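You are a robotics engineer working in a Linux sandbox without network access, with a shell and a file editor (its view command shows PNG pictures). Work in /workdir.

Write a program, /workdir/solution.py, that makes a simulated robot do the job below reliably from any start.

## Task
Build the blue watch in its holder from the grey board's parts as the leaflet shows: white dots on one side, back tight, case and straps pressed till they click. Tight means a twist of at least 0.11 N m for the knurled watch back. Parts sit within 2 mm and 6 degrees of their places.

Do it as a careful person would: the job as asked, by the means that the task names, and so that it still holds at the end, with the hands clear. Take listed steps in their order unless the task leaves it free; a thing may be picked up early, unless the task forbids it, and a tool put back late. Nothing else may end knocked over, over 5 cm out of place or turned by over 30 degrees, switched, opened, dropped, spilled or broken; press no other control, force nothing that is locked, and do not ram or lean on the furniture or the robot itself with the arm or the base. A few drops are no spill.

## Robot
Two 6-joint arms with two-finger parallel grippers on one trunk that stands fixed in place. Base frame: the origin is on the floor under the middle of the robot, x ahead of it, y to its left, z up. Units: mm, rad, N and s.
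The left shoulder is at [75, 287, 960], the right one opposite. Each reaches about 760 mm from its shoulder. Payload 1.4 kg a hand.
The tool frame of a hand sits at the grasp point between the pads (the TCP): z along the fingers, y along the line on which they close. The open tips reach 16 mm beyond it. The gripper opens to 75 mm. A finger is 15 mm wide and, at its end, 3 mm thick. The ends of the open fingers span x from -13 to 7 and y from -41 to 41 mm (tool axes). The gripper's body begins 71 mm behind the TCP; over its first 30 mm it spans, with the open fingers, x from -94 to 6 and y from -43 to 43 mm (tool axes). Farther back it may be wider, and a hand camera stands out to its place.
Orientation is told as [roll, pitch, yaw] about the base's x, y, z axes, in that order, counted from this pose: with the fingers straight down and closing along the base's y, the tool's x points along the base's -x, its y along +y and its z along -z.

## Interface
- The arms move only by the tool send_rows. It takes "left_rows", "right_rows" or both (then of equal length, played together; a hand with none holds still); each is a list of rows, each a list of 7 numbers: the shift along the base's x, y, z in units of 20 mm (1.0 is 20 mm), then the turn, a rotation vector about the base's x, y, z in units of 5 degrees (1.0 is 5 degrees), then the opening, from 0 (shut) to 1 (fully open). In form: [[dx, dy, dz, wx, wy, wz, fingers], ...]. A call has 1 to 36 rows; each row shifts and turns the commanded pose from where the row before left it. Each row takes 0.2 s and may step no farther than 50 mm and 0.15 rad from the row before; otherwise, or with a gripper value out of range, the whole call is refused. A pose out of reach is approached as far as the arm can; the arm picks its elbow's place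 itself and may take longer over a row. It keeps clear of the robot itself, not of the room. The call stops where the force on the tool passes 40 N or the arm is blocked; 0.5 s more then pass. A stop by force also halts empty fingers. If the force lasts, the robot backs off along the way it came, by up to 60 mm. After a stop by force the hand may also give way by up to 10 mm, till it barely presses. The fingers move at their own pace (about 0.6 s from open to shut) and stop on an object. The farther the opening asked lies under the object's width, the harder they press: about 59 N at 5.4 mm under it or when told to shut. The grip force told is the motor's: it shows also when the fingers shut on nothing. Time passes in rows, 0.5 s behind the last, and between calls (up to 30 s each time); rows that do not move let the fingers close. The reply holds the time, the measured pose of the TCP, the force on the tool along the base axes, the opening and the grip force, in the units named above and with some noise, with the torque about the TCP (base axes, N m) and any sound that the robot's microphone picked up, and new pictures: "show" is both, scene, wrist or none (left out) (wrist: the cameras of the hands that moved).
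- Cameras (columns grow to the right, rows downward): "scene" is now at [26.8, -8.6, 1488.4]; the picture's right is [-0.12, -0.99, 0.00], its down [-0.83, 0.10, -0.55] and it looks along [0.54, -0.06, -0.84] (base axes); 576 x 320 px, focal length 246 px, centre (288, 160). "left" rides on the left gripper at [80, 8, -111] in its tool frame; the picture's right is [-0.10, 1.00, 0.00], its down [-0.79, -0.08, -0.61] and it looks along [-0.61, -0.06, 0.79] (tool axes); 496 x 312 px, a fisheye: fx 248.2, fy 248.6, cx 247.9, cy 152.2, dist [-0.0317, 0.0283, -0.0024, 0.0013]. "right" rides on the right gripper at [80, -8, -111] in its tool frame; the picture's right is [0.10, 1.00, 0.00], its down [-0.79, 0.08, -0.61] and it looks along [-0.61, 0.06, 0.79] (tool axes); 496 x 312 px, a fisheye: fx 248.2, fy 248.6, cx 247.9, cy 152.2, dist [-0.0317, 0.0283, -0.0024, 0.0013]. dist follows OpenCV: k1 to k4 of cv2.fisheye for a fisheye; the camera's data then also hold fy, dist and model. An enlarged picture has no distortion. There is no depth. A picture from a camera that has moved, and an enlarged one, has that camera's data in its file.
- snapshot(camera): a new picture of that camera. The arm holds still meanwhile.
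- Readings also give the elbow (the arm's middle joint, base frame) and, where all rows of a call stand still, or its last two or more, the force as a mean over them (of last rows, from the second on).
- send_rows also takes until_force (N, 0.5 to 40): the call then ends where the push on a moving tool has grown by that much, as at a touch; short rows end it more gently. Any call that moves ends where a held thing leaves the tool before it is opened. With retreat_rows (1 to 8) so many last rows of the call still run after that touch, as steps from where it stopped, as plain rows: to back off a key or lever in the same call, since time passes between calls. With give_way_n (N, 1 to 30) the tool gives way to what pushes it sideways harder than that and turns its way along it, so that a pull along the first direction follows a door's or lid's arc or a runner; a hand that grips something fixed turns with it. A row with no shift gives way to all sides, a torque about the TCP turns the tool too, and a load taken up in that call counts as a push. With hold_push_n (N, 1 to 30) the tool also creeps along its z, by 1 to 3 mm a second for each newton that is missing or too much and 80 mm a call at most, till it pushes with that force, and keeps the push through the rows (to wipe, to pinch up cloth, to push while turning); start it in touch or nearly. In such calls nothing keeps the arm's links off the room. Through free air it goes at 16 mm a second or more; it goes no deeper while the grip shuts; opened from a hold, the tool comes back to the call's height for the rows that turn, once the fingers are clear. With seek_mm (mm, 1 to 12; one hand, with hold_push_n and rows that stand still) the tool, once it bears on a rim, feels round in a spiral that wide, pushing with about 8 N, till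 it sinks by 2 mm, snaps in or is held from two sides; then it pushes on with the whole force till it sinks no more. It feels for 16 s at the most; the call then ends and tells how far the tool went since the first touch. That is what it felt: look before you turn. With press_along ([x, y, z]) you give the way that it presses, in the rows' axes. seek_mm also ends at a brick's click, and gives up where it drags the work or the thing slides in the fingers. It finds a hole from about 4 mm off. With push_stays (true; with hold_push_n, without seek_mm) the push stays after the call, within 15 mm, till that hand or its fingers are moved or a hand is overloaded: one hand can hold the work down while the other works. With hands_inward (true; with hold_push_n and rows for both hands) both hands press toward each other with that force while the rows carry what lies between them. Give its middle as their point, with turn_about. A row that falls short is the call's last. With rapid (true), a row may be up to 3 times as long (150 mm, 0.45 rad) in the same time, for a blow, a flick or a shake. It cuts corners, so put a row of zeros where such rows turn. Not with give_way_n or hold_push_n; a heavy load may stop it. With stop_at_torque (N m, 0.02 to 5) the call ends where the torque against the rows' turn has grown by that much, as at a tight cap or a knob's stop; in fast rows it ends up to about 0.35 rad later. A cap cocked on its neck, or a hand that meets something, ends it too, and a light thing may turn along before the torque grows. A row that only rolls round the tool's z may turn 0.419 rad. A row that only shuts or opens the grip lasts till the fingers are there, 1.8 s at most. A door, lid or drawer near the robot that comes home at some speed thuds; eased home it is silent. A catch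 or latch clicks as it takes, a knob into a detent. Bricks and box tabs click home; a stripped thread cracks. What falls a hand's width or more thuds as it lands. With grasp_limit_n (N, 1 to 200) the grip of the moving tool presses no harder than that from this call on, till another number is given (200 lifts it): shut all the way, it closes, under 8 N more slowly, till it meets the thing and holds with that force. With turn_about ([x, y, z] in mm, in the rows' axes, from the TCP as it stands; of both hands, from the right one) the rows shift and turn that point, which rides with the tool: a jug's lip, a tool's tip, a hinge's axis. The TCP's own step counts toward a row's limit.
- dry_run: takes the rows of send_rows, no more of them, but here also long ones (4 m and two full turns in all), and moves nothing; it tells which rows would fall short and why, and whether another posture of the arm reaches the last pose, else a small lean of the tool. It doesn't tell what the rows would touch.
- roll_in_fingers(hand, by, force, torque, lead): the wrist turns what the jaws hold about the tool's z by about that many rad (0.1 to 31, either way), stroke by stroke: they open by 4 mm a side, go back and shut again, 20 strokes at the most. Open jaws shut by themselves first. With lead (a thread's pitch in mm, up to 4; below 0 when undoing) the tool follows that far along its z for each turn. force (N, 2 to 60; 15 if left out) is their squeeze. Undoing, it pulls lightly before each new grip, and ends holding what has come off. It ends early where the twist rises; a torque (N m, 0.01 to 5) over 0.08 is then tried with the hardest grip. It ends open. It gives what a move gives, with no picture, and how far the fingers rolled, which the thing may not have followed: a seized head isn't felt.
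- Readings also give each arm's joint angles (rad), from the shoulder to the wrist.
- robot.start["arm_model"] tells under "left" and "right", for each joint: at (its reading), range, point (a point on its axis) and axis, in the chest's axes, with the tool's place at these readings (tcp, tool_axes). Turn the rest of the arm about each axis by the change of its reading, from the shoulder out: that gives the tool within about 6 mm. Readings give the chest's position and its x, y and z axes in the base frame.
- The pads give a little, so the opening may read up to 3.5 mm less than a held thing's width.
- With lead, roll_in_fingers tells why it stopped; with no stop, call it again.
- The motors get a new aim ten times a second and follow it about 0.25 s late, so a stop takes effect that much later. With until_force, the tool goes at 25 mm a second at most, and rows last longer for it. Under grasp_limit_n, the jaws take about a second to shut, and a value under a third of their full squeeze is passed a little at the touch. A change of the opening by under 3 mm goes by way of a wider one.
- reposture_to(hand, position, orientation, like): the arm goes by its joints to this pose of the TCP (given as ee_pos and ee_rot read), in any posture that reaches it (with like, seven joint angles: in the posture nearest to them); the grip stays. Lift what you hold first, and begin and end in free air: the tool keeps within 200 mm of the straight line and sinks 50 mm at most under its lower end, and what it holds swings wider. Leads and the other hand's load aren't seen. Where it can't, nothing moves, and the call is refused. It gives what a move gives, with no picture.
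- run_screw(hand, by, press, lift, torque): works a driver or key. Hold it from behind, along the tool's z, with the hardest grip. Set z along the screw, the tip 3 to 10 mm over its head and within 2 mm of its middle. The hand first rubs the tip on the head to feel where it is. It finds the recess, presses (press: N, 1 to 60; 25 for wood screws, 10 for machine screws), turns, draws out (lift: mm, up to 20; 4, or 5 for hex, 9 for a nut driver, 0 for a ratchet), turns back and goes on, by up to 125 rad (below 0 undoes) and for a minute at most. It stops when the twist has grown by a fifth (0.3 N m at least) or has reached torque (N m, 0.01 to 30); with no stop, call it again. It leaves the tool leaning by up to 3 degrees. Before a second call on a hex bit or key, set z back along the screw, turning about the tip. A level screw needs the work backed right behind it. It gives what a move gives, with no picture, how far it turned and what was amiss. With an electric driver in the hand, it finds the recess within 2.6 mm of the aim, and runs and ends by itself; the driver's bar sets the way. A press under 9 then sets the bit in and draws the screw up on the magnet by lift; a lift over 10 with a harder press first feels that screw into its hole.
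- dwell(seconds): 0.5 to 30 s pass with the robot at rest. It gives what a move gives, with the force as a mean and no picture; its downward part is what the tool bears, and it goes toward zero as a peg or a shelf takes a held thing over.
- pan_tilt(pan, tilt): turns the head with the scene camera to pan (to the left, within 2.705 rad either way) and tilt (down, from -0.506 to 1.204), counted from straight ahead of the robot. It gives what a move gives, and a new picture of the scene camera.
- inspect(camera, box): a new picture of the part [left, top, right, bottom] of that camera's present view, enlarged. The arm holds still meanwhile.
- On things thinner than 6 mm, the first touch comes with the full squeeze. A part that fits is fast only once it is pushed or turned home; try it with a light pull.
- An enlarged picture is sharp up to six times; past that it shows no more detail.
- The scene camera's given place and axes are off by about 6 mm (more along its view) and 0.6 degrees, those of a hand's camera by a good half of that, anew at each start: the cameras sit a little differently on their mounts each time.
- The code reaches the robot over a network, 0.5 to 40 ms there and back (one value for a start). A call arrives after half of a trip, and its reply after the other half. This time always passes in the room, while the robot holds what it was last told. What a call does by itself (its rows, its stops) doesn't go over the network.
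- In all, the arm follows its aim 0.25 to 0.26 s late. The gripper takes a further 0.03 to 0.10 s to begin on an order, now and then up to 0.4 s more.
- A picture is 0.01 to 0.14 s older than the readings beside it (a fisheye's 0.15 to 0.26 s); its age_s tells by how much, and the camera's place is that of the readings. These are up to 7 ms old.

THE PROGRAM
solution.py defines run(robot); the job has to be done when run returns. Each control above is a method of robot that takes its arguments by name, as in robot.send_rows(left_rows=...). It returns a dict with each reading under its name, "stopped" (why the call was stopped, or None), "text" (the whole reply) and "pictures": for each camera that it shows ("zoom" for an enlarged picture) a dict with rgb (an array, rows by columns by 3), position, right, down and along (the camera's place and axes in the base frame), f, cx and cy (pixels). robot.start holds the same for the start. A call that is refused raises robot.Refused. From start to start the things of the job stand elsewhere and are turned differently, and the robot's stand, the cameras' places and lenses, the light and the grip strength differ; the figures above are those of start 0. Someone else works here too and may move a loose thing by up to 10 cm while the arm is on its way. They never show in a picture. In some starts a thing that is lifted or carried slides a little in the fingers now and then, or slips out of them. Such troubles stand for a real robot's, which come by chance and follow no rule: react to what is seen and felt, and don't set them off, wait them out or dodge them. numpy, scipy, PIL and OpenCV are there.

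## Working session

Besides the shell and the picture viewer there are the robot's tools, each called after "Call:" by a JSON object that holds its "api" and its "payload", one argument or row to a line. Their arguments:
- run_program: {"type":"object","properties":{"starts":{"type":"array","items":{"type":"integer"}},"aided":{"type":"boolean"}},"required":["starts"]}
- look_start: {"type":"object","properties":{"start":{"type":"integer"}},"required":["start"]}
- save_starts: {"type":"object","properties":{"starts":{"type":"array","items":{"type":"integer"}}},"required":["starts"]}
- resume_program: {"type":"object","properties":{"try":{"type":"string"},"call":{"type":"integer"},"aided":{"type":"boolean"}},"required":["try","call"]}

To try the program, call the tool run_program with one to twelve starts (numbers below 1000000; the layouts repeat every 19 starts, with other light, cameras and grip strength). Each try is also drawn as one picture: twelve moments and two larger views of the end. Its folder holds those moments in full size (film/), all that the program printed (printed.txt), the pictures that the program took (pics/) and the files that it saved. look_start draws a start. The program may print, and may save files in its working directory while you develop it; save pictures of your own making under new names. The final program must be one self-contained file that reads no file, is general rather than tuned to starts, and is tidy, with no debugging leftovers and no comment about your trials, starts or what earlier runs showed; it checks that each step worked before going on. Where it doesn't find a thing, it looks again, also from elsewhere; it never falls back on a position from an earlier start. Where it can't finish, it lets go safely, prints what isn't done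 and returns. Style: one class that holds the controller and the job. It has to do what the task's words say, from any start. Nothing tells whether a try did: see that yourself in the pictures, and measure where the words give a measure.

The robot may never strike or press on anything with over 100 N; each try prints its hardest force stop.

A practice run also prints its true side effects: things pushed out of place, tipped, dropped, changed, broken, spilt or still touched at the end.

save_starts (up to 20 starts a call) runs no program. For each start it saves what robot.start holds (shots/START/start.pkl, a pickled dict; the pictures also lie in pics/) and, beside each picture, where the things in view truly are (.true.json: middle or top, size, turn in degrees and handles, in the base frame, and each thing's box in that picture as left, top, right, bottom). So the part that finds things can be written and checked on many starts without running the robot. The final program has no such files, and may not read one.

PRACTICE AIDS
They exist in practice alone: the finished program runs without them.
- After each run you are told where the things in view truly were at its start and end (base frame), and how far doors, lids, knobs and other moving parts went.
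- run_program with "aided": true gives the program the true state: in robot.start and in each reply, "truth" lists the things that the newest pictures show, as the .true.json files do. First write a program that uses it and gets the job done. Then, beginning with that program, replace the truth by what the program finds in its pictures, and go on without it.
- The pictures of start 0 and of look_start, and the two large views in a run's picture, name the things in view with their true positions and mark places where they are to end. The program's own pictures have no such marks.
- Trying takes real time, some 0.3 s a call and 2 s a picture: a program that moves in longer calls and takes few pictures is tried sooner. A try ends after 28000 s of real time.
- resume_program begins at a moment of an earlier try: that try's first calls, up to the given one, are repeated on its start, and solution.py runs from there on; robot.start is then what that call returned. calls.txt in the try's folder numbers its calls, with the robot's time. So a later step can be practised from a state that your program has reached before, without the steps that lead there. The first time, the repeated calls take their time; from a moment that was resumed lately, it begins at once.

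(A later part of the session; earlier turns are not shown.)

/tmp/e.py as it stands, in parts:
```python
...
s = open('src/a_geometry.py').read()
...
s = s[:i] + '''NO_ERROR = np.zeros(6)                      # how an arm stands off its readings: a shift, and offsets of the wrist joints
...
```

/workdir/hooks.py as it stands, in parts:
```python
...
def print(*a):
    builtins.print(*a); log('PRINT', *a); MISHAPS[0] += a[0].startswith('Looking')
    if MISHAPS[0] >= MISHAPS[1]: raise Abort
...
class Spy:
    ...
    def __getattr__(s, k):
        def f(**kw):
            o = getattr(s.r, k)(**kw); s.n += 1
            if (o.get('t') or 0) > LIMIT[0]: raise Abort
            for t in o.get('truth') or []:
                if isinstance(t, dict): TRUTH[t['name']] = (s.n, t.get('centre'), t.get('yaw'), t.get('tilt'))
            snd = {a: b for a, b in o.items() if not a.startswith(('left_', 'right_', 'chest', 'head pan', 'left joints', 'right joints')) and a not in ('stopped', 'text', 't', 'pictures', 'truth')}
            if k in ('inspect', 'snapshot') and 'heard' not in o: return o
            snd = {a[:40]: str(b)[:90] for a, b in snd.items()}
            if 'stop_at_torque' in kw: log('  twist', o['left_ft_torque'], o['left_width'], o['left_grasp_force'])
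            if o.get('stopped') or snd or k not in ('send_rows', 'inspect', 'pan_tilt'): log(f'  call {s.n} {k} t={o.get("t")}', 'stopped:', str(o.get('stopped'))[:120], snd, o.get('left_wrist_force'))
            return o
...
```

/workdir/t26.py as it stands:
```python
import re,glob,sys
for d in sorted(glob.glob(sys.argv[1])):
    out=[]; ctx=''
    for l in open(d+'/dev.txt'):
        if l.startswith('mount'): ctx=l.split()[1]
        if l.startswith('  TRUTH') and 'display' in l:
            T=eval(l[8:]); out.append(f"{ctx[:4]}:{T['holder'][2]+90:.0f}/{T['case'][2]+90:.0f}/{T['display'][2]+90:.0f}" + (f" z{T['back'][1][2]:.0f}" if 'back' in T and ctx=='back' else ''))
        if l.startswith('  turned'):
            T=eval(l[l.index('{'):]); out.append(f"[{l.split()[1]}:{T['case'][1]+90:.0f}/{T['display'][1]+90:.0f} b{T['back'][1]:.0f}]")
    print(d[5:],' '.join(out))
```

```bash
cd /workdir && awk '/^mount holed/{f=1} f' runs/040_start9/dev.txt | grep -vE 'search (holder|board|leaflet|display|ring|back|buckle|closed)|TRUTH|fingers|errors|calibrate|search holed strap n=1 r=2.5' | sed -E 's/ +/ /g; s/stopped: //; s/\[ /[/g' | cut -c1-170 | head -90
```

```text
mount holed strap @call 910 t=1353.9 real 1415
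 plan left inf
 plan right 1.1
take right holed strap @call 914 t=1366.2 real 1422
 plan right 1.1
 [103] search holed strap n=49 r=25 score 2.52 [445.02 -199.38 794.46] rpy[-0.1 1.2 4.9] moved [-1.31 1.26 0.98] 2.7s
 plan right 1.1
 [104] search holed strap n=9 r=8 score 2.53 [446.11 -200.44 793.68] rpy[0.2 0.1 4.9] moved [-0.23 0.2 0.19] 1.1s
 settle True in 1: miss [0.41 -1.02 -0.32 0.58 -0.49 0.02] F 0.4
 settle True in 14: miss [0.57 0.25 0.07 0.85 -0.36 0.13] F 0.7
 held [47.21 0. 12.45] rpy[-174.2 0.2 89.9] w 17.5 58.2 tool [449.29 -244.18 862.64] rpy[-0.2 -5.7 -85.1] true (944, [458.0, -247.0, 848.0], 95.0, 3)
put_down @call 944 t=1403.7 real 1450
 release [385.66 -21.89 783.35] rpy[-0. 0.6 -179.8] F 2.3
 moved in release [-0.3 -0.1 -0.8 0. 0. 0. ]
 [106] search holed strap n=1 r=15 score 2.03 [388.47 -22.51 780. ] rpy[0. -0. -180.] moved [2.8 -0.63 0. ] 0.2s
 plan left 0.0
take left holed strap @call 964 t=1441.2 real 1478
 plan left 0.0
 [107] search holed strap n=49 r=25 score 2.68 [388.16 -22.63 781.17] rpy[0.3 -0. 180. ] moved [-0.3 -0.12 1.17] 2.9s
 plan left 0.0
 [108] search holed strap n=9 r=8 score 2.64 [389.57 -22.48 780.42] rpy[0. -0.5 -179.7] moved [1.1 0.04 0.41] 0.8s
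 settle True in 2: miss [0.5 0.01 0.48 -0.15 -0.03 0.29] F -0.4
 settle True in 3: miss [-0.11 -0.01 -0.3 0.14 0.4 -0.11] F 0.1
 held [-2.56 0. 16.92] rpy[-180. 0.2 -89.9] w 19.0 58.5 tool [388.85 -18.94 861.69] rpy[0.3 -0.1 -89.3] true (982, [395.0, 26.0, 845.0], -90.0, 0)
drop_in holed strap @call 982 t=1470.8 real 1498
 seen [-1.12 -0.73 20.3 0.88 -0.65 -0.07] case [-0.26 -0.51 0. ] rpy[0. 0. 0.]
 settle True in 9: miss [0.9 -0.71 1.48 -0.15 -0.33 -0.2 ] F 0.5
 seen [-1.42 0.82 5.52 0.98 0.44 0.27] case [0.34 -0.99 0. ] rpy[0. 0. 0.1]
 settle True in 5: miss [-0.05 0.2 0.89 -0.56 -0.06 0.47] F -0.1
 seen [-0.09 -0.22 5.72 0.95 0.28 -0.24] case [0.22 -1.09 0. ] rpy[0. 0. 0.]
 release [452.14 139.6 808.51] rpy[-0.9 -0.3 179.7] F -0.1
 moved in release [0.8 -0.5 0.5 -0.1 -0.3 0.2]
examine holed strap 5 @call 1004 t=1494.6 real 1527
 seen case [-0.1 0.91 0. ] rpy[0. 0. 0.8]
 seen case [0.11 0.71 0. ] rpy[0. 0. -0.1]
 [112, 113] search holed strap n=2 r=1.5 score 2.05 [451.66 141.15 805.7 ] rpy[1. 0.3 179.2] moved [-0.55 -0.46 1.51] 0.3s
 [112, 113] search holed strap n=27 r=8 score 1.99 [451.63 141.13 806.26] rpy[2.6 1.2 179.1] moved [-0.58 -0.48 -1.53] 4.2s
 RESULT False [-0.6 -0.5 2.9 -1. -0.3 -0.6] true (1016, [460.0, 189.0, 807.0], -91.0, 2)
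 plan left 0.0
take left holed strap @call 1016 t=1511.0 real 1543
 plan left 0.0
 [114] search holed strap n=49 r=25 score 2.56 [452.48 143.56 808.13] rpy[-0.2 -1.2 179.4] moved [0.81 2.41 2.43] 3.3s
 plan left 0.0
 [115] search holed strap n=9 r=8 score 2.53 [451.68 140.72 804.86] rpy[0.5 -1. 179.4] moved [0.01 -0.43 -0.84] 0.7s
 settle True in 1: miss [0.72 0.42 -0.51 -0.3 -0.68 -0.14] F -0.7
 settle True in 8: miss [0.08 -0.47 -0.01 -0.28 -0.5 -0.25] F -0.3
 held [-2.46 0. 16.7 ] rpy[-179.8 -0.4 -89.7] w 18.6 58.0 tool [453.86 145.43 863.8 ] rpy[-0.3 0.2 -90.4] true (1037, [461.0, 187.0, 831.0], -91.0, 17)
drop_in holed strap @call 1037 t=1539.9 real 1563
 seen [1.01 5.23 22.65 -0.87 -2.5 0.51] case [-0.02 -1.8 0. ] rpy[0. 0. 0.]
 call 1045 send_rows t=1549.0 stopped in row 2 (left hand): the held thing left the tool; the commanded pose is now the measured one {'heard': 'snap', 'stopped in row 2 (
PRINT Looking again, since the holed strap slipped out of the left hand.
survey @call 1045 t=1549.0 real 1575
 [122] search holed strap n=1 r=8 score 0.81 [439.96 -197.54 793.48] rpy[0. -0. 4.6] moved [-5.37 3.57 -0.01] 0.1s
spot holed strap @call 1067 t=1601.7 real 1622
 [123] search holed strap n=36 r=(155, 290) score 1.27 [638.44 -156.56 782.46] rpy[0. 0.1 -0. ] moved [139.62 59.18 -0.02] 0.9s
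 [124] search holed strap n=36 r=(155, 290) score 1.89 [465.32 147.05 782.53] rpy[-0.1 0. 179.3] moved [-33.49 62.79 0.05] 1.0s
mount holed strap @call 1069 t=1601.7 real 1626
 plan left 2.0
take left holed strap @call 1069 t=1601.7 real 1626
 plan left 2.0
 [125] search holed strap n=49 r=25 score 2.53 [451.58 142.25 804.59] rpy[-1.3 -0.2 179.2] moved [-7.77 -2.81 12.59] 3.2s
 plan left 2.0
 [126] search holed strap n=9 r=8 score 2.39 [459.2 144.24 793.65] rpy[0.6 -0.8 179.5] moved [-0.16 -0.82 1.65] 1.1s
 settle True in 1: miss [0.2 -0.23 -0.04 -0.39 0.24 0.39] F 0.2
 settle True in 12: miss [0.31 0.02 0.75 -0.18 0.52 0. ] F 0.6
 held [1.07 0. 16.93] rpy[170.1 0.6 -90. ] w 19.1 58.3 tool [451.09 143.88 874.3 ] rpy[0.4 -9.7 -90.5] true (1097, [460.0, 189.0, 856.0], -91.0, 0)
drop_in holed strap @call 1097 t=1640.5 real 1653
 seen [0.38 -1.1 18.41 0.4 0.1 0.05] case [0.4 -2.06 0. ] rpy[0. 0. 0.]
 settle True in 2: miss [0.45 0.51 0.58 -0.36 0.13 -0.05] F -0.1
 seen [1.74 -5.02 6.83 1.54 -0.6 -0.18] case [-1.97 1.69 0. ] rpy[0. 0. -0.]
 settle False in 12: miss [0.09 0.57 0.83 -0.06 -0.62 -0.19] F -0.6
 seen [-1.07 2.63 5.54 0.54 0.42 0.06] case [-1.18 -2.22 0. ] rpy[0. 0. 0.]
 settle True in 4: miss [0.3 -0.01 0.85 0.37 -0.12 0.67] F -0.5
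 seen [0.04 1.48 6.25 -0.46 0.05 -0.79] case [-1.67 -3.63 0. ] rpy[0. 0. 0.]
 settle True in 7: miss [0.22 -0.01 -0.35 0.66 -0.04 -0.03] F -1.0
 seen [-1.94 -3.07 8. -0.62 -0.03 0.27] case [0.34 0.29 0. ] rpy[0. 0. -0.]
 settle True in 2: miss [0.32 0.24 -0.72 -0.06 0.48 0.33] F -1.1
 seen [-0.8 1.01 8.1 -0.05 -0.48 -0.49] case [0.38 -2.02 0. ] rpy[0. 0. -0.]
 settle True in 4: miss [-0.05 -0.41 -0.91 0.36 0.6 0.29] F -0.7
 seen [-1.14 1.46 8.14 -0.27 -0.68 -0.31] case [1.78 -3.19 0. ] rpy[0. 0. -0.]
 settle True in 11: miss [0. -0.28 -0.65 0.2 0.99 -0.27] F -1.0
 seen [4.76 -1.92 8.41 -0.13 -1.05 0.24] case [-2.4 0.05 0. ] rpy[0. 0. 0.2]
 settle True in 3: miss [-0.34 0.17 -0.66 0. 0.09 -0.44] F -0.7
 seen [-1.12 -3.04 8.18 0.13 -0.12 0.52] case [-1.32 2.19 0. ] rpy[0. 0. -0.]
 settle True in 2: miss [0.49 -0.07 -1.09 -1.08 0.3 0.03] F -1.1
 seen [1. 3.57 8.32 1.41 -0.31 0.11] case [-2.83 -1.16 0. ] rpy[0. 0. -0.]
 settle True in 9: miss [0.37 -0.01 -0.88 -0.33 -0.17 0.15] F -0.1
 seen [-0.87 -2.34 8.68 0.16 -0.08 -0.23] case [-2.2 1.3 0. ] rpy[0. 0. 0.]
 settle True in 3: miss [0.48 -0.27 0.11 -0.8 0.39 0.46] F -0.1
 seen [0.22 2.24 7.17 1.19 -0. -0.48] case [-2.89 -1.56 0. ] rpy[0. 0. 0.]
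```

```bash
cd /workdir && for s in 16 7; do echo == $s; awk '/^mount holed/{f=1} f' runs/040_start$s/dev.txt | grep -vE 'search (leaflet|display|ring|back|buckle|closed)|TRUTH|fingers|errors|calibrate|search holed strap n=1 r=2.5' | awk '/^take/{p=1} /^drop_in/{exit} {print}' | sed -E 's/ +/ /g; s/stopped: //; s/\[ /[/g' | cut -c1-150 | head -42; done
```

```text
== 16
mount holed strap @call 815 t=1296.5 real 1356
 plan left inf
 plan right 1.1
take right holed strap @call 818 t=1309.0 real 1365
 plan right 1.1
 [105] search holed strap n=49 r=25 score 2.52 [405.82 -395. 795.23] rpy[-0.5 1.1 -4. ] moved [-0.4 1.31 0.67] 3.1s
 plan right 1.1
 [106] search holed strap n=9 r=8 score 2.49 [405.84 -396.22 794.77] rpy[-0.3 0.7 -4.1] moved [-0.37 0.1 0.21] 1.0s
 settle True in 4: miss [0.87 -0.66 0.9 0.32 -0.94 -0.29] F 0.3
 settle True in 2: miss [-0.3 -0.21 0.22 0.52 -0.34 -0.29] F 0.2
 held [45.28 0. 16.1 ] rpy[-179.7 0.4 90.2] w 17.8 50.0 tool [403.27 -439.64 861.07] rpy[-0.5 -0.2 -93.9] true (835, [401.0, -435.0, 846.0], 86.0, 5)
put_down @call 835 t=1332.9 real 1385
 release [344.54 15.76 786.01] rpy[0.3 -0.5 -179.7] F 0.1
 moved in release [3.8 1.5 0.4 0.4 -0.8 -0.1]
 [108] search holed strap n=1 r=15 score 2.07 [344.64 16.95 780.07] rpy[-0.1 0. -179.3] moved [0.1 1.19 0.07] 0.1s
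 plan left 0.0
take left holed strap @call 851 t=1366.0 real 1406
 plan left 0.0
 [109] search holed strap n=49 r=25 score 2.58 [344.9 17.31 781.49] rpy[-0.1 0.1 -179.3] moved [0.26 0.36 1.42] 5.3s
 plan left 0.0
 [110] search holed strap n=9 r=8 score 2.57 [344.77 16.33 779.45] rpy[-0.4 0.2 -179.3] moved [0.13 -0.62 -0.62] 1.4s
 settle True in 1: miss [0.52 0.56 -1.34 -0.87 0.27 0.1 ] F -0.6
 settle False in 6: miss [-1.1 1.24 -2.3 0.18 1.41 -0.02] F 6.6
PRINT Looking again, since the left hand missed the holed strap.
survey @call 870 t=1397.6 real 1429
 [111] search holder n=60 r=(200, 400) score 1.40 [422.42 5.17 781.75] rpy[-0. 0. 8.2] moved [-97.58 5.17 0.05] 3.9s
 [112] search holder n=1 r=6 score 1.29 [420.95 6.44 781.75] rpy[0. 0. 8.] moved [-1.48 1.27 -0. ] 0.2s
 [112] search holder n=1 r=6 score 0.89 [422.43 5.04 781.75] rpy[0. -0. -171.3] moved [0. -0.12 -0. ] 0.2s
 [111] search board n=60 r=(200, 400) score 1.68 [468.73 -419.67 780.16] rpy[0.1 0.3 176. ] moved [-51.27 -419.67 0.16] 3.5s
 [113] search board n=1 r=6 score 1.69 [468.51 -419.48 780.41] rpy[-0. 0.3 176. ] moved [-0.23 0.19 0.25] 0.1s
 [113] search board n=1 r=6 score 1.94 [468.49 -419.5 780.4 ] rpy[0. -0.2 -4.1] moved [-0.25 0.16 0.24] 0.1s
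 [114] search holder n=60 r=(200, 400) score 1.44 [421.78 4.93 781.74] rpy[-0. 0. 7.8] moved [-98.22 4.93 0.04] 3.6s
 [115] search holder n=1 r=6 score 1.27 [420.25 6.68 781.72] rpy[0. 0. 8.] moved [-1.53 1.75 -0.01] 0.3s
 [115] search holder n=1 r=6 score 0.92 [422.32 5.37 781.75] rpy[-0. 0. -172.3] moved [0.54 0.44 0.01] 0.2s
 [114] search board n=60 r=(200, 400) score 1.47 [460.57 -412.45 780. ] rpy[-0. 0.1 -177.1] moved [-59.43 -412.45 0. ] 2.1s
 [116] search board n=1 r=6 score 1.29 [454.78 -410.81 780.02] rpy[0.1 0. -176. ] moved [-5.79 1.64 0.02] 0.1s
 [116] search board n=1 r=6 score 1.41 [459.89 -414.87 780.01] rpy[-0. -0. 2.5] moved [-0.68 -2.42 0.01] 0.0s
 [117] search holder n=60 r=(200, 400) score 1.52 [415.01 5. 781.92] rpy[-0. -0.2 -0.1] moved [-63.94 -197.49 0.22] 2.9s
 [118] search holder n=1 r=6 score 1.66 [415.32 4.94 782.05] rpy[-0. -0. -0.2] moved [0.31 -0.07 0.13] 0.4s
 [118] search holder n=1 r=6 score 1.25 [415.36 6.64 781.96] rpy[-0.1 0. 179.9] moved [0.36 1.63 0.04] 0.1s
 [117] search board n=60 r=(200, 400) score 1.28 [609.06 178.42 780.09] rpy[-0. -0.3 3.2] moved [130.11 -24.08 0.09] 1.5s
 [119] search board n=1 r=6 score 1.29 [609.27 172.64 780.13] rpy[-0.2 -0.1 2.9] moved [0.21 -5.78 0.04] 0.1s
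== 7
mount holed strap @call 948 t=1388.5 real 1455
 plan left inf
 plan right 1.2
take right holed strap @call 951 t=1399.5 real 1461
 plan right 1.2
 [110] search holed strap n=49 r=25 score 2.55 [431.58 -159.95 793.83] rpy[-0. -0.5 -1. ] moved [-2.38 0.58 0.54] 2.5s
 plan right 1.2
 [111] search holed strap n=9 r=8 score 2.53 [434.54 -161.46 794.04] rpy[0.3 -0.1 -1.2] moved [0.58 -0.93 0.76] 0.6s
 settle True in 1: miss [-0.26 -0.21 0.13 0.26 -0.25 -0.46] F 0.5
 settle True in 1: miss [-0.6 -0.02 -0.26 0.23 -0.06 -0.11] F 0.7
 held [46.77 0. 12.22] rpy[-174.8 -0.1 90.1] w 17.8 52.3 tool [431.8 -206.14 861.8 ] rpy[-0.1 -5.4 -91.1] true (962, [437.0, -206.0, 848.0], 89.0, 8)
put_down @call 962 t=1420.8 real 1480
 release [394.57 -19.94 783.8 ] rpy[-1.6 1. -179.6] F 3.0
 moved in release [1.9 1.4 0.2 -0.1 -0.5 0.2]
 [113] search holed strap n=1 r=15 score 1.85 [396.27 -20.25 779.98] rpy[0. 0. -179.9] moved [1.7 -0.31 -0.02] 0.1s
 plan left 0.7
take left holed strap @call 986 t=1463.0 real 1508
 plan left 0.7
 [114] search holed strap n=49 r=25 score 2.59 [395.38 -20.89 781.67] rpy[0.5 0.2 -179.9] moved [-0.89 -0.64 1.69] 3.2s
 plan left 0.7
 [115] search holed strap n=9 r=8 score 2.61 [397.86 -19.76 779.69] rpy[0.3 -0.4 -179.8] moved [1.59 0.49 -0.3 ] 0.7s
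 settle True in 2: miss [-0.81 0.8 0.35 0.09 0.38 0.07] F -0.3
 settle False in 8: miss [-1. 2.6 -1.48 0.56 0.97 0.12] F 6.1
PRINT Looking again, since the left hand missed the holed strap.
survey @call 1008 t=1495.3 real 1529
 [116] search holder n=60 r=(200, 400) score 1.70 [456.22 106.96 781.73] rpy[-0. -0.1 -0.3] moved [-63.78 106.96 0.03] 4.6s
 [117] search holder n=1 r=6 score 1.82 [456.47 106.64 781.54] rpy[-0.1 0.3 -0.4] moved [0.24 -0.32 -0.19] 0.2s
 [117] search holder n=1 r=6 score 1.51 [456.46 106.59 781.55] rpy[0.1 -0.3 179.6] moved [0.23 -0.36 -0.18] 0.3s
 [116] search board n=60 r=(200, 400) score 1.96 [494.55 -182.1 779.7 ] rpy[0.3 0.5 -1.6] moved [-25.45 -182.1 -0.3 ] 1.8s
 [118] search board n=1 r=6 score 1.97 [494.27 -182.55 779.3 ] rpy[0.4 0.6 -1.1] moved [-0.28 -0.46 -0.4 ] 0.1s
 [118] search board n=1 r=6 score 1.65 [493.04 -182.76 779.6 ] rpy[-0.2 0.1 178.7] moved [-1.51 -0.66 -0.1 ] 0.0s
 [119] search holder n=25 r=40 score 1.83 [465.57 103.78 782.95] rpy[-0.8 -1.4 -1. ] moved [9.11 -2.86 1.42] 2.8s
 [120] search board n=25 r=40 score 2.17 [502.28 -176.81 780.32] rpy[-0. -1.2 -0. ] moved [8.02 5.74 1.01] 1.1s
 [121] search holed strap n=1 r=8 score 0.86 [427.34 -158.4 793.3 ] rpy[0. -0. -1.4] moved [-5.33 2.93 -0. ] 0.1s
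spot holed strap @call 1026 t=1543.9 real 1566
 [122] search holed strap n=36 r=(155, 290) score 1.85 [394.96 -20.4 782.26] rpy[0. -0. -179.9] moved [-89.31 162.16 -0.05] 1.5s
mount holed strap @call 1027 t=1543.9 real 1568
 plan left 12.8
 plan right 2.0
take right holed strap @call 1027 t=1543.9 real 1571
 plan right 2.0
 [123] search holed strap n=49 r=25 score 2.52 [394.65 -20.62 783.2 ] rpy[-0.4 0.7 -179.6] moved [-1.5 -0.16 3.2 ] 6.7s
```

```bash
cd /workdir && python3 t26.py 'runs/040_start*' | sed -E 's/ b-?[0-9]+\]/]/g; s/ (ring|buck|back):[-0-9\/]+//g' | cut -c1-200; for d in runs/040_start*; do echo "${d:9} $(awk '/^drop_in display/{f=1} /^mount ring/{f=0} f' $d/dev.txt | grep -E "RESULT|^press" | sed -E 's/ +/ /g; s/\[ /[/g; s/ RESULT //; s/true.*\], (.*)\)/(\1)/; s/press display [0-9.]+ ([0-9]+).*/P\1/' | tr '\n' ' ' | cut -c1-330)"; done
```

```text
040_start10 disp:0/0/-1
040_start11 disp:0/0/0 [190:-1/0] [190:-1/1] [163:0/1] [1:0/0] [1:0/1] z810 z810 hole:0/0/1 hole:0/0/1
040_start12 disp:0/0/3 [190:-1/2] [190:-1/2] [155:0/2] [8:-1/1] [2:0/1] z810 z810 hole:0/-1/1 hole:0/-1/1
040_start13 disp:0/-1/0 [190:-1/-1] [32:-1/-2] [190:-1/-3] [127:0/-3] [4:-1/-3] [1:-1/-1] z810 z810 hole:0/0/0 hole:0/0/0
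040_start15 
040_start16 disp:0/0/1 [190:-1/-1] [13:-1/-1] [190:-1/-1] [143:0/0] [8:0/-1] [2:-1/-1] z810 z810
040_start17 disp:0/-1/1 [190:-1/0] [190:-1/-1] [151:1/0] [9:0/0] [2:0/0] z810 z810 hole:0/1/1 hole:0/1/1
040_start18 disp:0/0/-1 [190:-1/-2] [190:-1/-2] [163:-1/-2] [0:0/-2] [2:-1/-3] z810 z810 hole:0/-1/-3 hole:0/-1/-3
040_start3 disp:0/0/2 [190:-1/1] [190:0/2] [52:1/3] [37:1/2] [8:0/2] [48:0/2] [6:1/3] [5:1/2] z810 z810 hole:0/0/2 hole:0/0/2
040_start6 disp:0/0/1 [190:-1/-1] [20:1/0] [190:-1/-1] [19:1/0] [123:-1/-1] [2:-1/-2] [1:-1/-4] z810 [1:-1/-5] [0:-1/-5] z810 z810 hole:0/-1/-5 hole:0/-1/-5
040_start7 disp:0/0/-2 [190:-1/-3] [190:-1/-1] [42:0/0] [31:0/0] [87:0/0] [1:0/0] [2:1/0] z810 z810 hole:0/1/0 hole:0/1/0
040_start9 disp:0/0/2 [190:-1/2] [190:-1/2] [153:1/4] [10:-1/3] [1:0/3] z810 z810
start10 True [0.3 0.1 0.4 0.5 -0.2 -1.6] (-91.0, 0) 
start11 False [-0. 0.6 0.4 0.4 -0.7 -2.4] (-92.0, 0) P6 True [-0.3 0.5 0.3 0.4 -0.5 -0.5] (-90.0, 0) 
start12 False [0.5 0.2 0.4 0.4 -0.1 2. ] (-87.0, 0) P6 True [0.4 0.3 0.4 0.3 -0.1 1.9] (-87.0, 0) 
start13 True [-0. 0.4 0.4 0.2 -0.5 -0.4] (-90.0, 0) 
start15 
start16 True [-0.2 0.2 0.3 0.2 -0.3 0.1] (-89.0, 0) 
start17 True [0. 0.2 0.4 0.5 -0.2 0.9] (-89.0, 0) 
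start18 False [-0.1 0.4 0.4 0.4 -0.3 -1.8] (-91.0, 0) P6 True [-0. 0.3 0.3 0.3 -0.4 -1.3] (-91.0, 0) 
start3 False [-0. 1.7 1.5 -5.8 2.9 0.2] (-89.0, 5) P6 False [0.1 0.3 1.4 -3.1 3.1 1.2] (-88.0, 5) P11 True [0.3 0.4 1.1 -1.9 2.2 1.7] (-88.0, 5) 
start6 True [0.1 0.2 0.2 0.4 -0.4 0.4] (-89.0, 0) 
start7 False [-0.2 -0.1 1.3 4.1 -2.8 2.1] (-87.0, 5) P6 False [-0.2 -0.1 1.3 4. -3.2 2.1] (-87.0, 5) P11 False [-0.2 -0. 1.3 3.9 -3.3 2.6] (-87.0, 5) P16 True [-0.5 0.1 0.2 0.4 -0.4 -2.4] (-92.0, 0) 
start9 False [-2.3 -1.3 7.1 -12. 11. 1.9] (-87.0, 26) P6 True [0.2 0.4 0.3 0.3 -0.4 2. ] (-88.0, 0) 
```

```bash
cd /workdir && cat > t28.py <<'EOF'
import re,glob,sys,collections
# per part: hover rounds, last seen miss, first RESULT
for part in sys.argv[2:]:
  print('==',part)
  for d in sorted(glob.glob(sys.argv[1])):
    L=open(d+'/dev.txt').read().split('\n')
    for i,l in enumerate(L):
        if l.startswith('drop_in '+part):
            seen=[]; res=''
            for m in L[i+1:]:
                if m.startswith('  seen ['): seen.append(re.sub(r' +',' ',m[7:m.index('case')]).replace('[ ','['))
                if m.startswith(('  RESULT','PRINT','mount')): res=re.sub(r' +',' ',m.split('true')[0])[:60]; break
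            print(d[9:].replace('start',''),len(seen),'minz',min([float(s.strip('[] ').split()[2]) for s in seen]+[99]),' '.join(seen[-1].split()[:3]) if seen else '',res)
EOF
python3 t28.py 'runs/040_start*' back buckle holed; grep -h -B8 "is not where it was" runs/040_start3/dev.txt | sed -E 's/ +/ /g' | cut -c1-150
```

```text
== back
10 17 minz 4.37 [-2.28 -1.69 6.51 PRINT Looking again, since the back does not come to rest ov
10 10 minz 7.09 [0. -0.7 7.09 PRINT Looking again, since the case has left its seat.
11 3 minz 6.03 [-0.27 0.4 6.03  RESULT True [ 0. 0. 1.1 -0.2 -0.2 -0. ] 
12 2 minz 6.77 [-0.25 -0.21 6.77  RESULT True [ 0. 0. 1.1 -0. -0.3 0. ] 
13 3 minz 6.02 [0.36 0.08 6.02  RESULT True [-0. 0.8 1.8 -0.2 -0.1 -0. ] 
16 3 minz 5.84 [-0.07 -0.26 5.99  RESULT True [-0. 0.3 1.4 0.7 0. 0. ] 
17 2 minz 7.41 [0.24 -0.21 7.41  RESULT True [ 0.1 -0.2 0.9 -0.2 -0.4 0. ] 
18 4 minz 5.43 [0.24 -0.25 6.47  RESULT True [ 0.2 -0.2 0.9 -0.1 -0.4 0. ] 
3 5 minz 3.75 [-0.33 0.19 3.75  RESULT True [ 0.1 0. 1.1 -0.1 -0.3 -0. ] 
6 6 minz 5.69 [-0.06 -0.14 8.45  RESULT True [-0.4 0.2 1.5 -0.3 -0.1 -0. ] 
7 3 minz 6.46 [-0.05 -0.01 6.46  RESULT True [ 0.1 -0.1 1. -0. -0.2 0. ] 
9 3 minz 5.35 [-0.47 0.02 5.84  RESULT True [ 0.1 0. 1.1 -0.1 -0.2 0. ] 
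== buckle
11 5 minz 6.29 [-0.29 0.15 6.87  RESULT True [ 0.1 0.6 1.8 0.6 -0.1 -1.9] 
12 3 minz 6.46 [0.17 -0.08 6.46  RESULT True [-0. 0.5 1.7 0.3 -0.5 0.6] 
13 4 minz 5.76 [0.13 0.02 6.5  RESULT True [-0.2 0.2 1.3 0.6 0.1 -1.9] 
16 6 minz 5.6 [-0.13 -0.23 8.12  RESULT True [-0.2 0.7 1.7 0.8 -0. -0.5] 
17 6 minz 6.21 [0.03 0.36 6.83  RESULT True [-0.3 0.1 1.4 0.6 -0.1 0.7] 
18 5 minz 6.57 [0.23 -0.16 6.57  RESULT True [-0.3 0.6 1. -0. -0.3 -1.7] 
3 3 minz 6.13 [-0.17 0.34 6.13  RESULT True [-0.4 -0.2 1.2 0.7 -0. 0.2] 
6 3 minz 6.04 [-0.11 0.14 6.04  RESULT True [ 0.1 0.7 1.4 0.5 -0.2 0.2] 
7 9 minz 6.54 [0.12 -0.21 6.54  RESULT True [-0.1 0.2 1.4 0.7 -0.1 -1.7] 
9 4 minz 6.33 [-0.01 0.42 7.68  RESULT True [-0.1 0.3 1.5 0.8 -0.1 -1. ] 
== holed
11 3 minz 7.01 [-0.09 -0.16 7.01  RESULT False [-0.2 -1.8 2.6 -0.7 -0.3 0.4] 
11 3 minz 6.59 [-0.13 -0.3 6.59  RESULT True [-0.1 0.1 1.8 -0.3 0.1 1.1] 
12 6 minz 6.04 [0.05 0.2 7.88  RESULT True [-0. -0.1 1.6 -1.4 -0.4 1.3] 
13 10 minz 3.88 [0.05 -0.32 7.41  RESULT True [-0.2 -0.1 1.8 -0.9 0.2 -0.2] 
17 8 minz 7.23 [-0.13 -0.21 7.87  RESULT False [-1.7 -3.7 4.3 -3.4 -0.9 -0.7] 
17 12 minz 6.43 [-0.03 0.25 7.14  RESULT False [-0.1 -2.4 4.4 -2.4 -1.1 0.8] 
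17 3 minz 6.78 [-0.12 -0.05 6.78  RESULT False [-0.2 -0.4 3.4 -1.5 -0.6 -2. ] 
17 14 minz 6.22 [-0.53 0.14 8.39  RESULT False [ 0.7 -2.1 4.4 -3. -1. -0.1] 
17 3 minz 6.17 [-0.21 0.27 6.17  RESULT True [-0.4 -0.1 1.8 -0.4 -0.3 0.1] 
18 8 minz 6.44 [-0.02 0.4 6.97  RESULT True [ 0.7 1.1 1. -0.5 0.2 -1.2] 
3 3 minz 7.72 [0.18 0.32 7.8  RESULT True [-0.1 0. 1.8 -0.5 -0.4 0.5] 
6 2 minz 6.27 [-0.3 -0.15 6.27  RESULT True [ 0.1 -0.2 1.6 -0.7 -0.3 0.8] 
7 15 minz 5.38 [0.43 -0.75 7.92  RESULT True [-0.3 -0.1 1.8 -0.4 -0.1 -0.6] 
9 3 minz 5.52 [-0.09 -0.22 5.72  RESULT False [-0.6 -0.5 2.9 -1. -0.3 -0.6] 
9 1 minz 22.65 [1.01 5.23 22.65 PRINT Looking again, since the holed strap slipped out of th
9 17 minz 5.54 [0.57 3.31 7.91 PRINT Looking again, since the holed strap does not come to 
 release [387.93 -24.64 785.66] rpy[ 0.5 0.8 -178.9] F 0.9
 moved in release [-0.3 0.5 0.1 -0.1 -0.1 0.1]
 [128] search holed strap n=1 r=15 score 2.15 [385.69 -23.85 780.06] rpy[ -0. 0.1 -179. ] moved [-2.24 0.78 0.06] 0.1s
 plan left 0.0
take left holed strap @call 1083 t=1597.0 real 1601
 plan left 0.0
 [129] search holed strap n=49 r=25 score 0.77 [393.3 -23.8 783.62] rpy[ 2. 0.2 178.9] moved [7.61 0.06 3.55] 1.8s
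 [129] search holed strap n=189 r=25 score 0.77 [393.28 -23.55 784.36] rpy[ 2.7 0.6 178.9] moved [7.59 0.31 4.3 ] 7.2s
PRINT Looking again, since the holed strap is not where it was.
```

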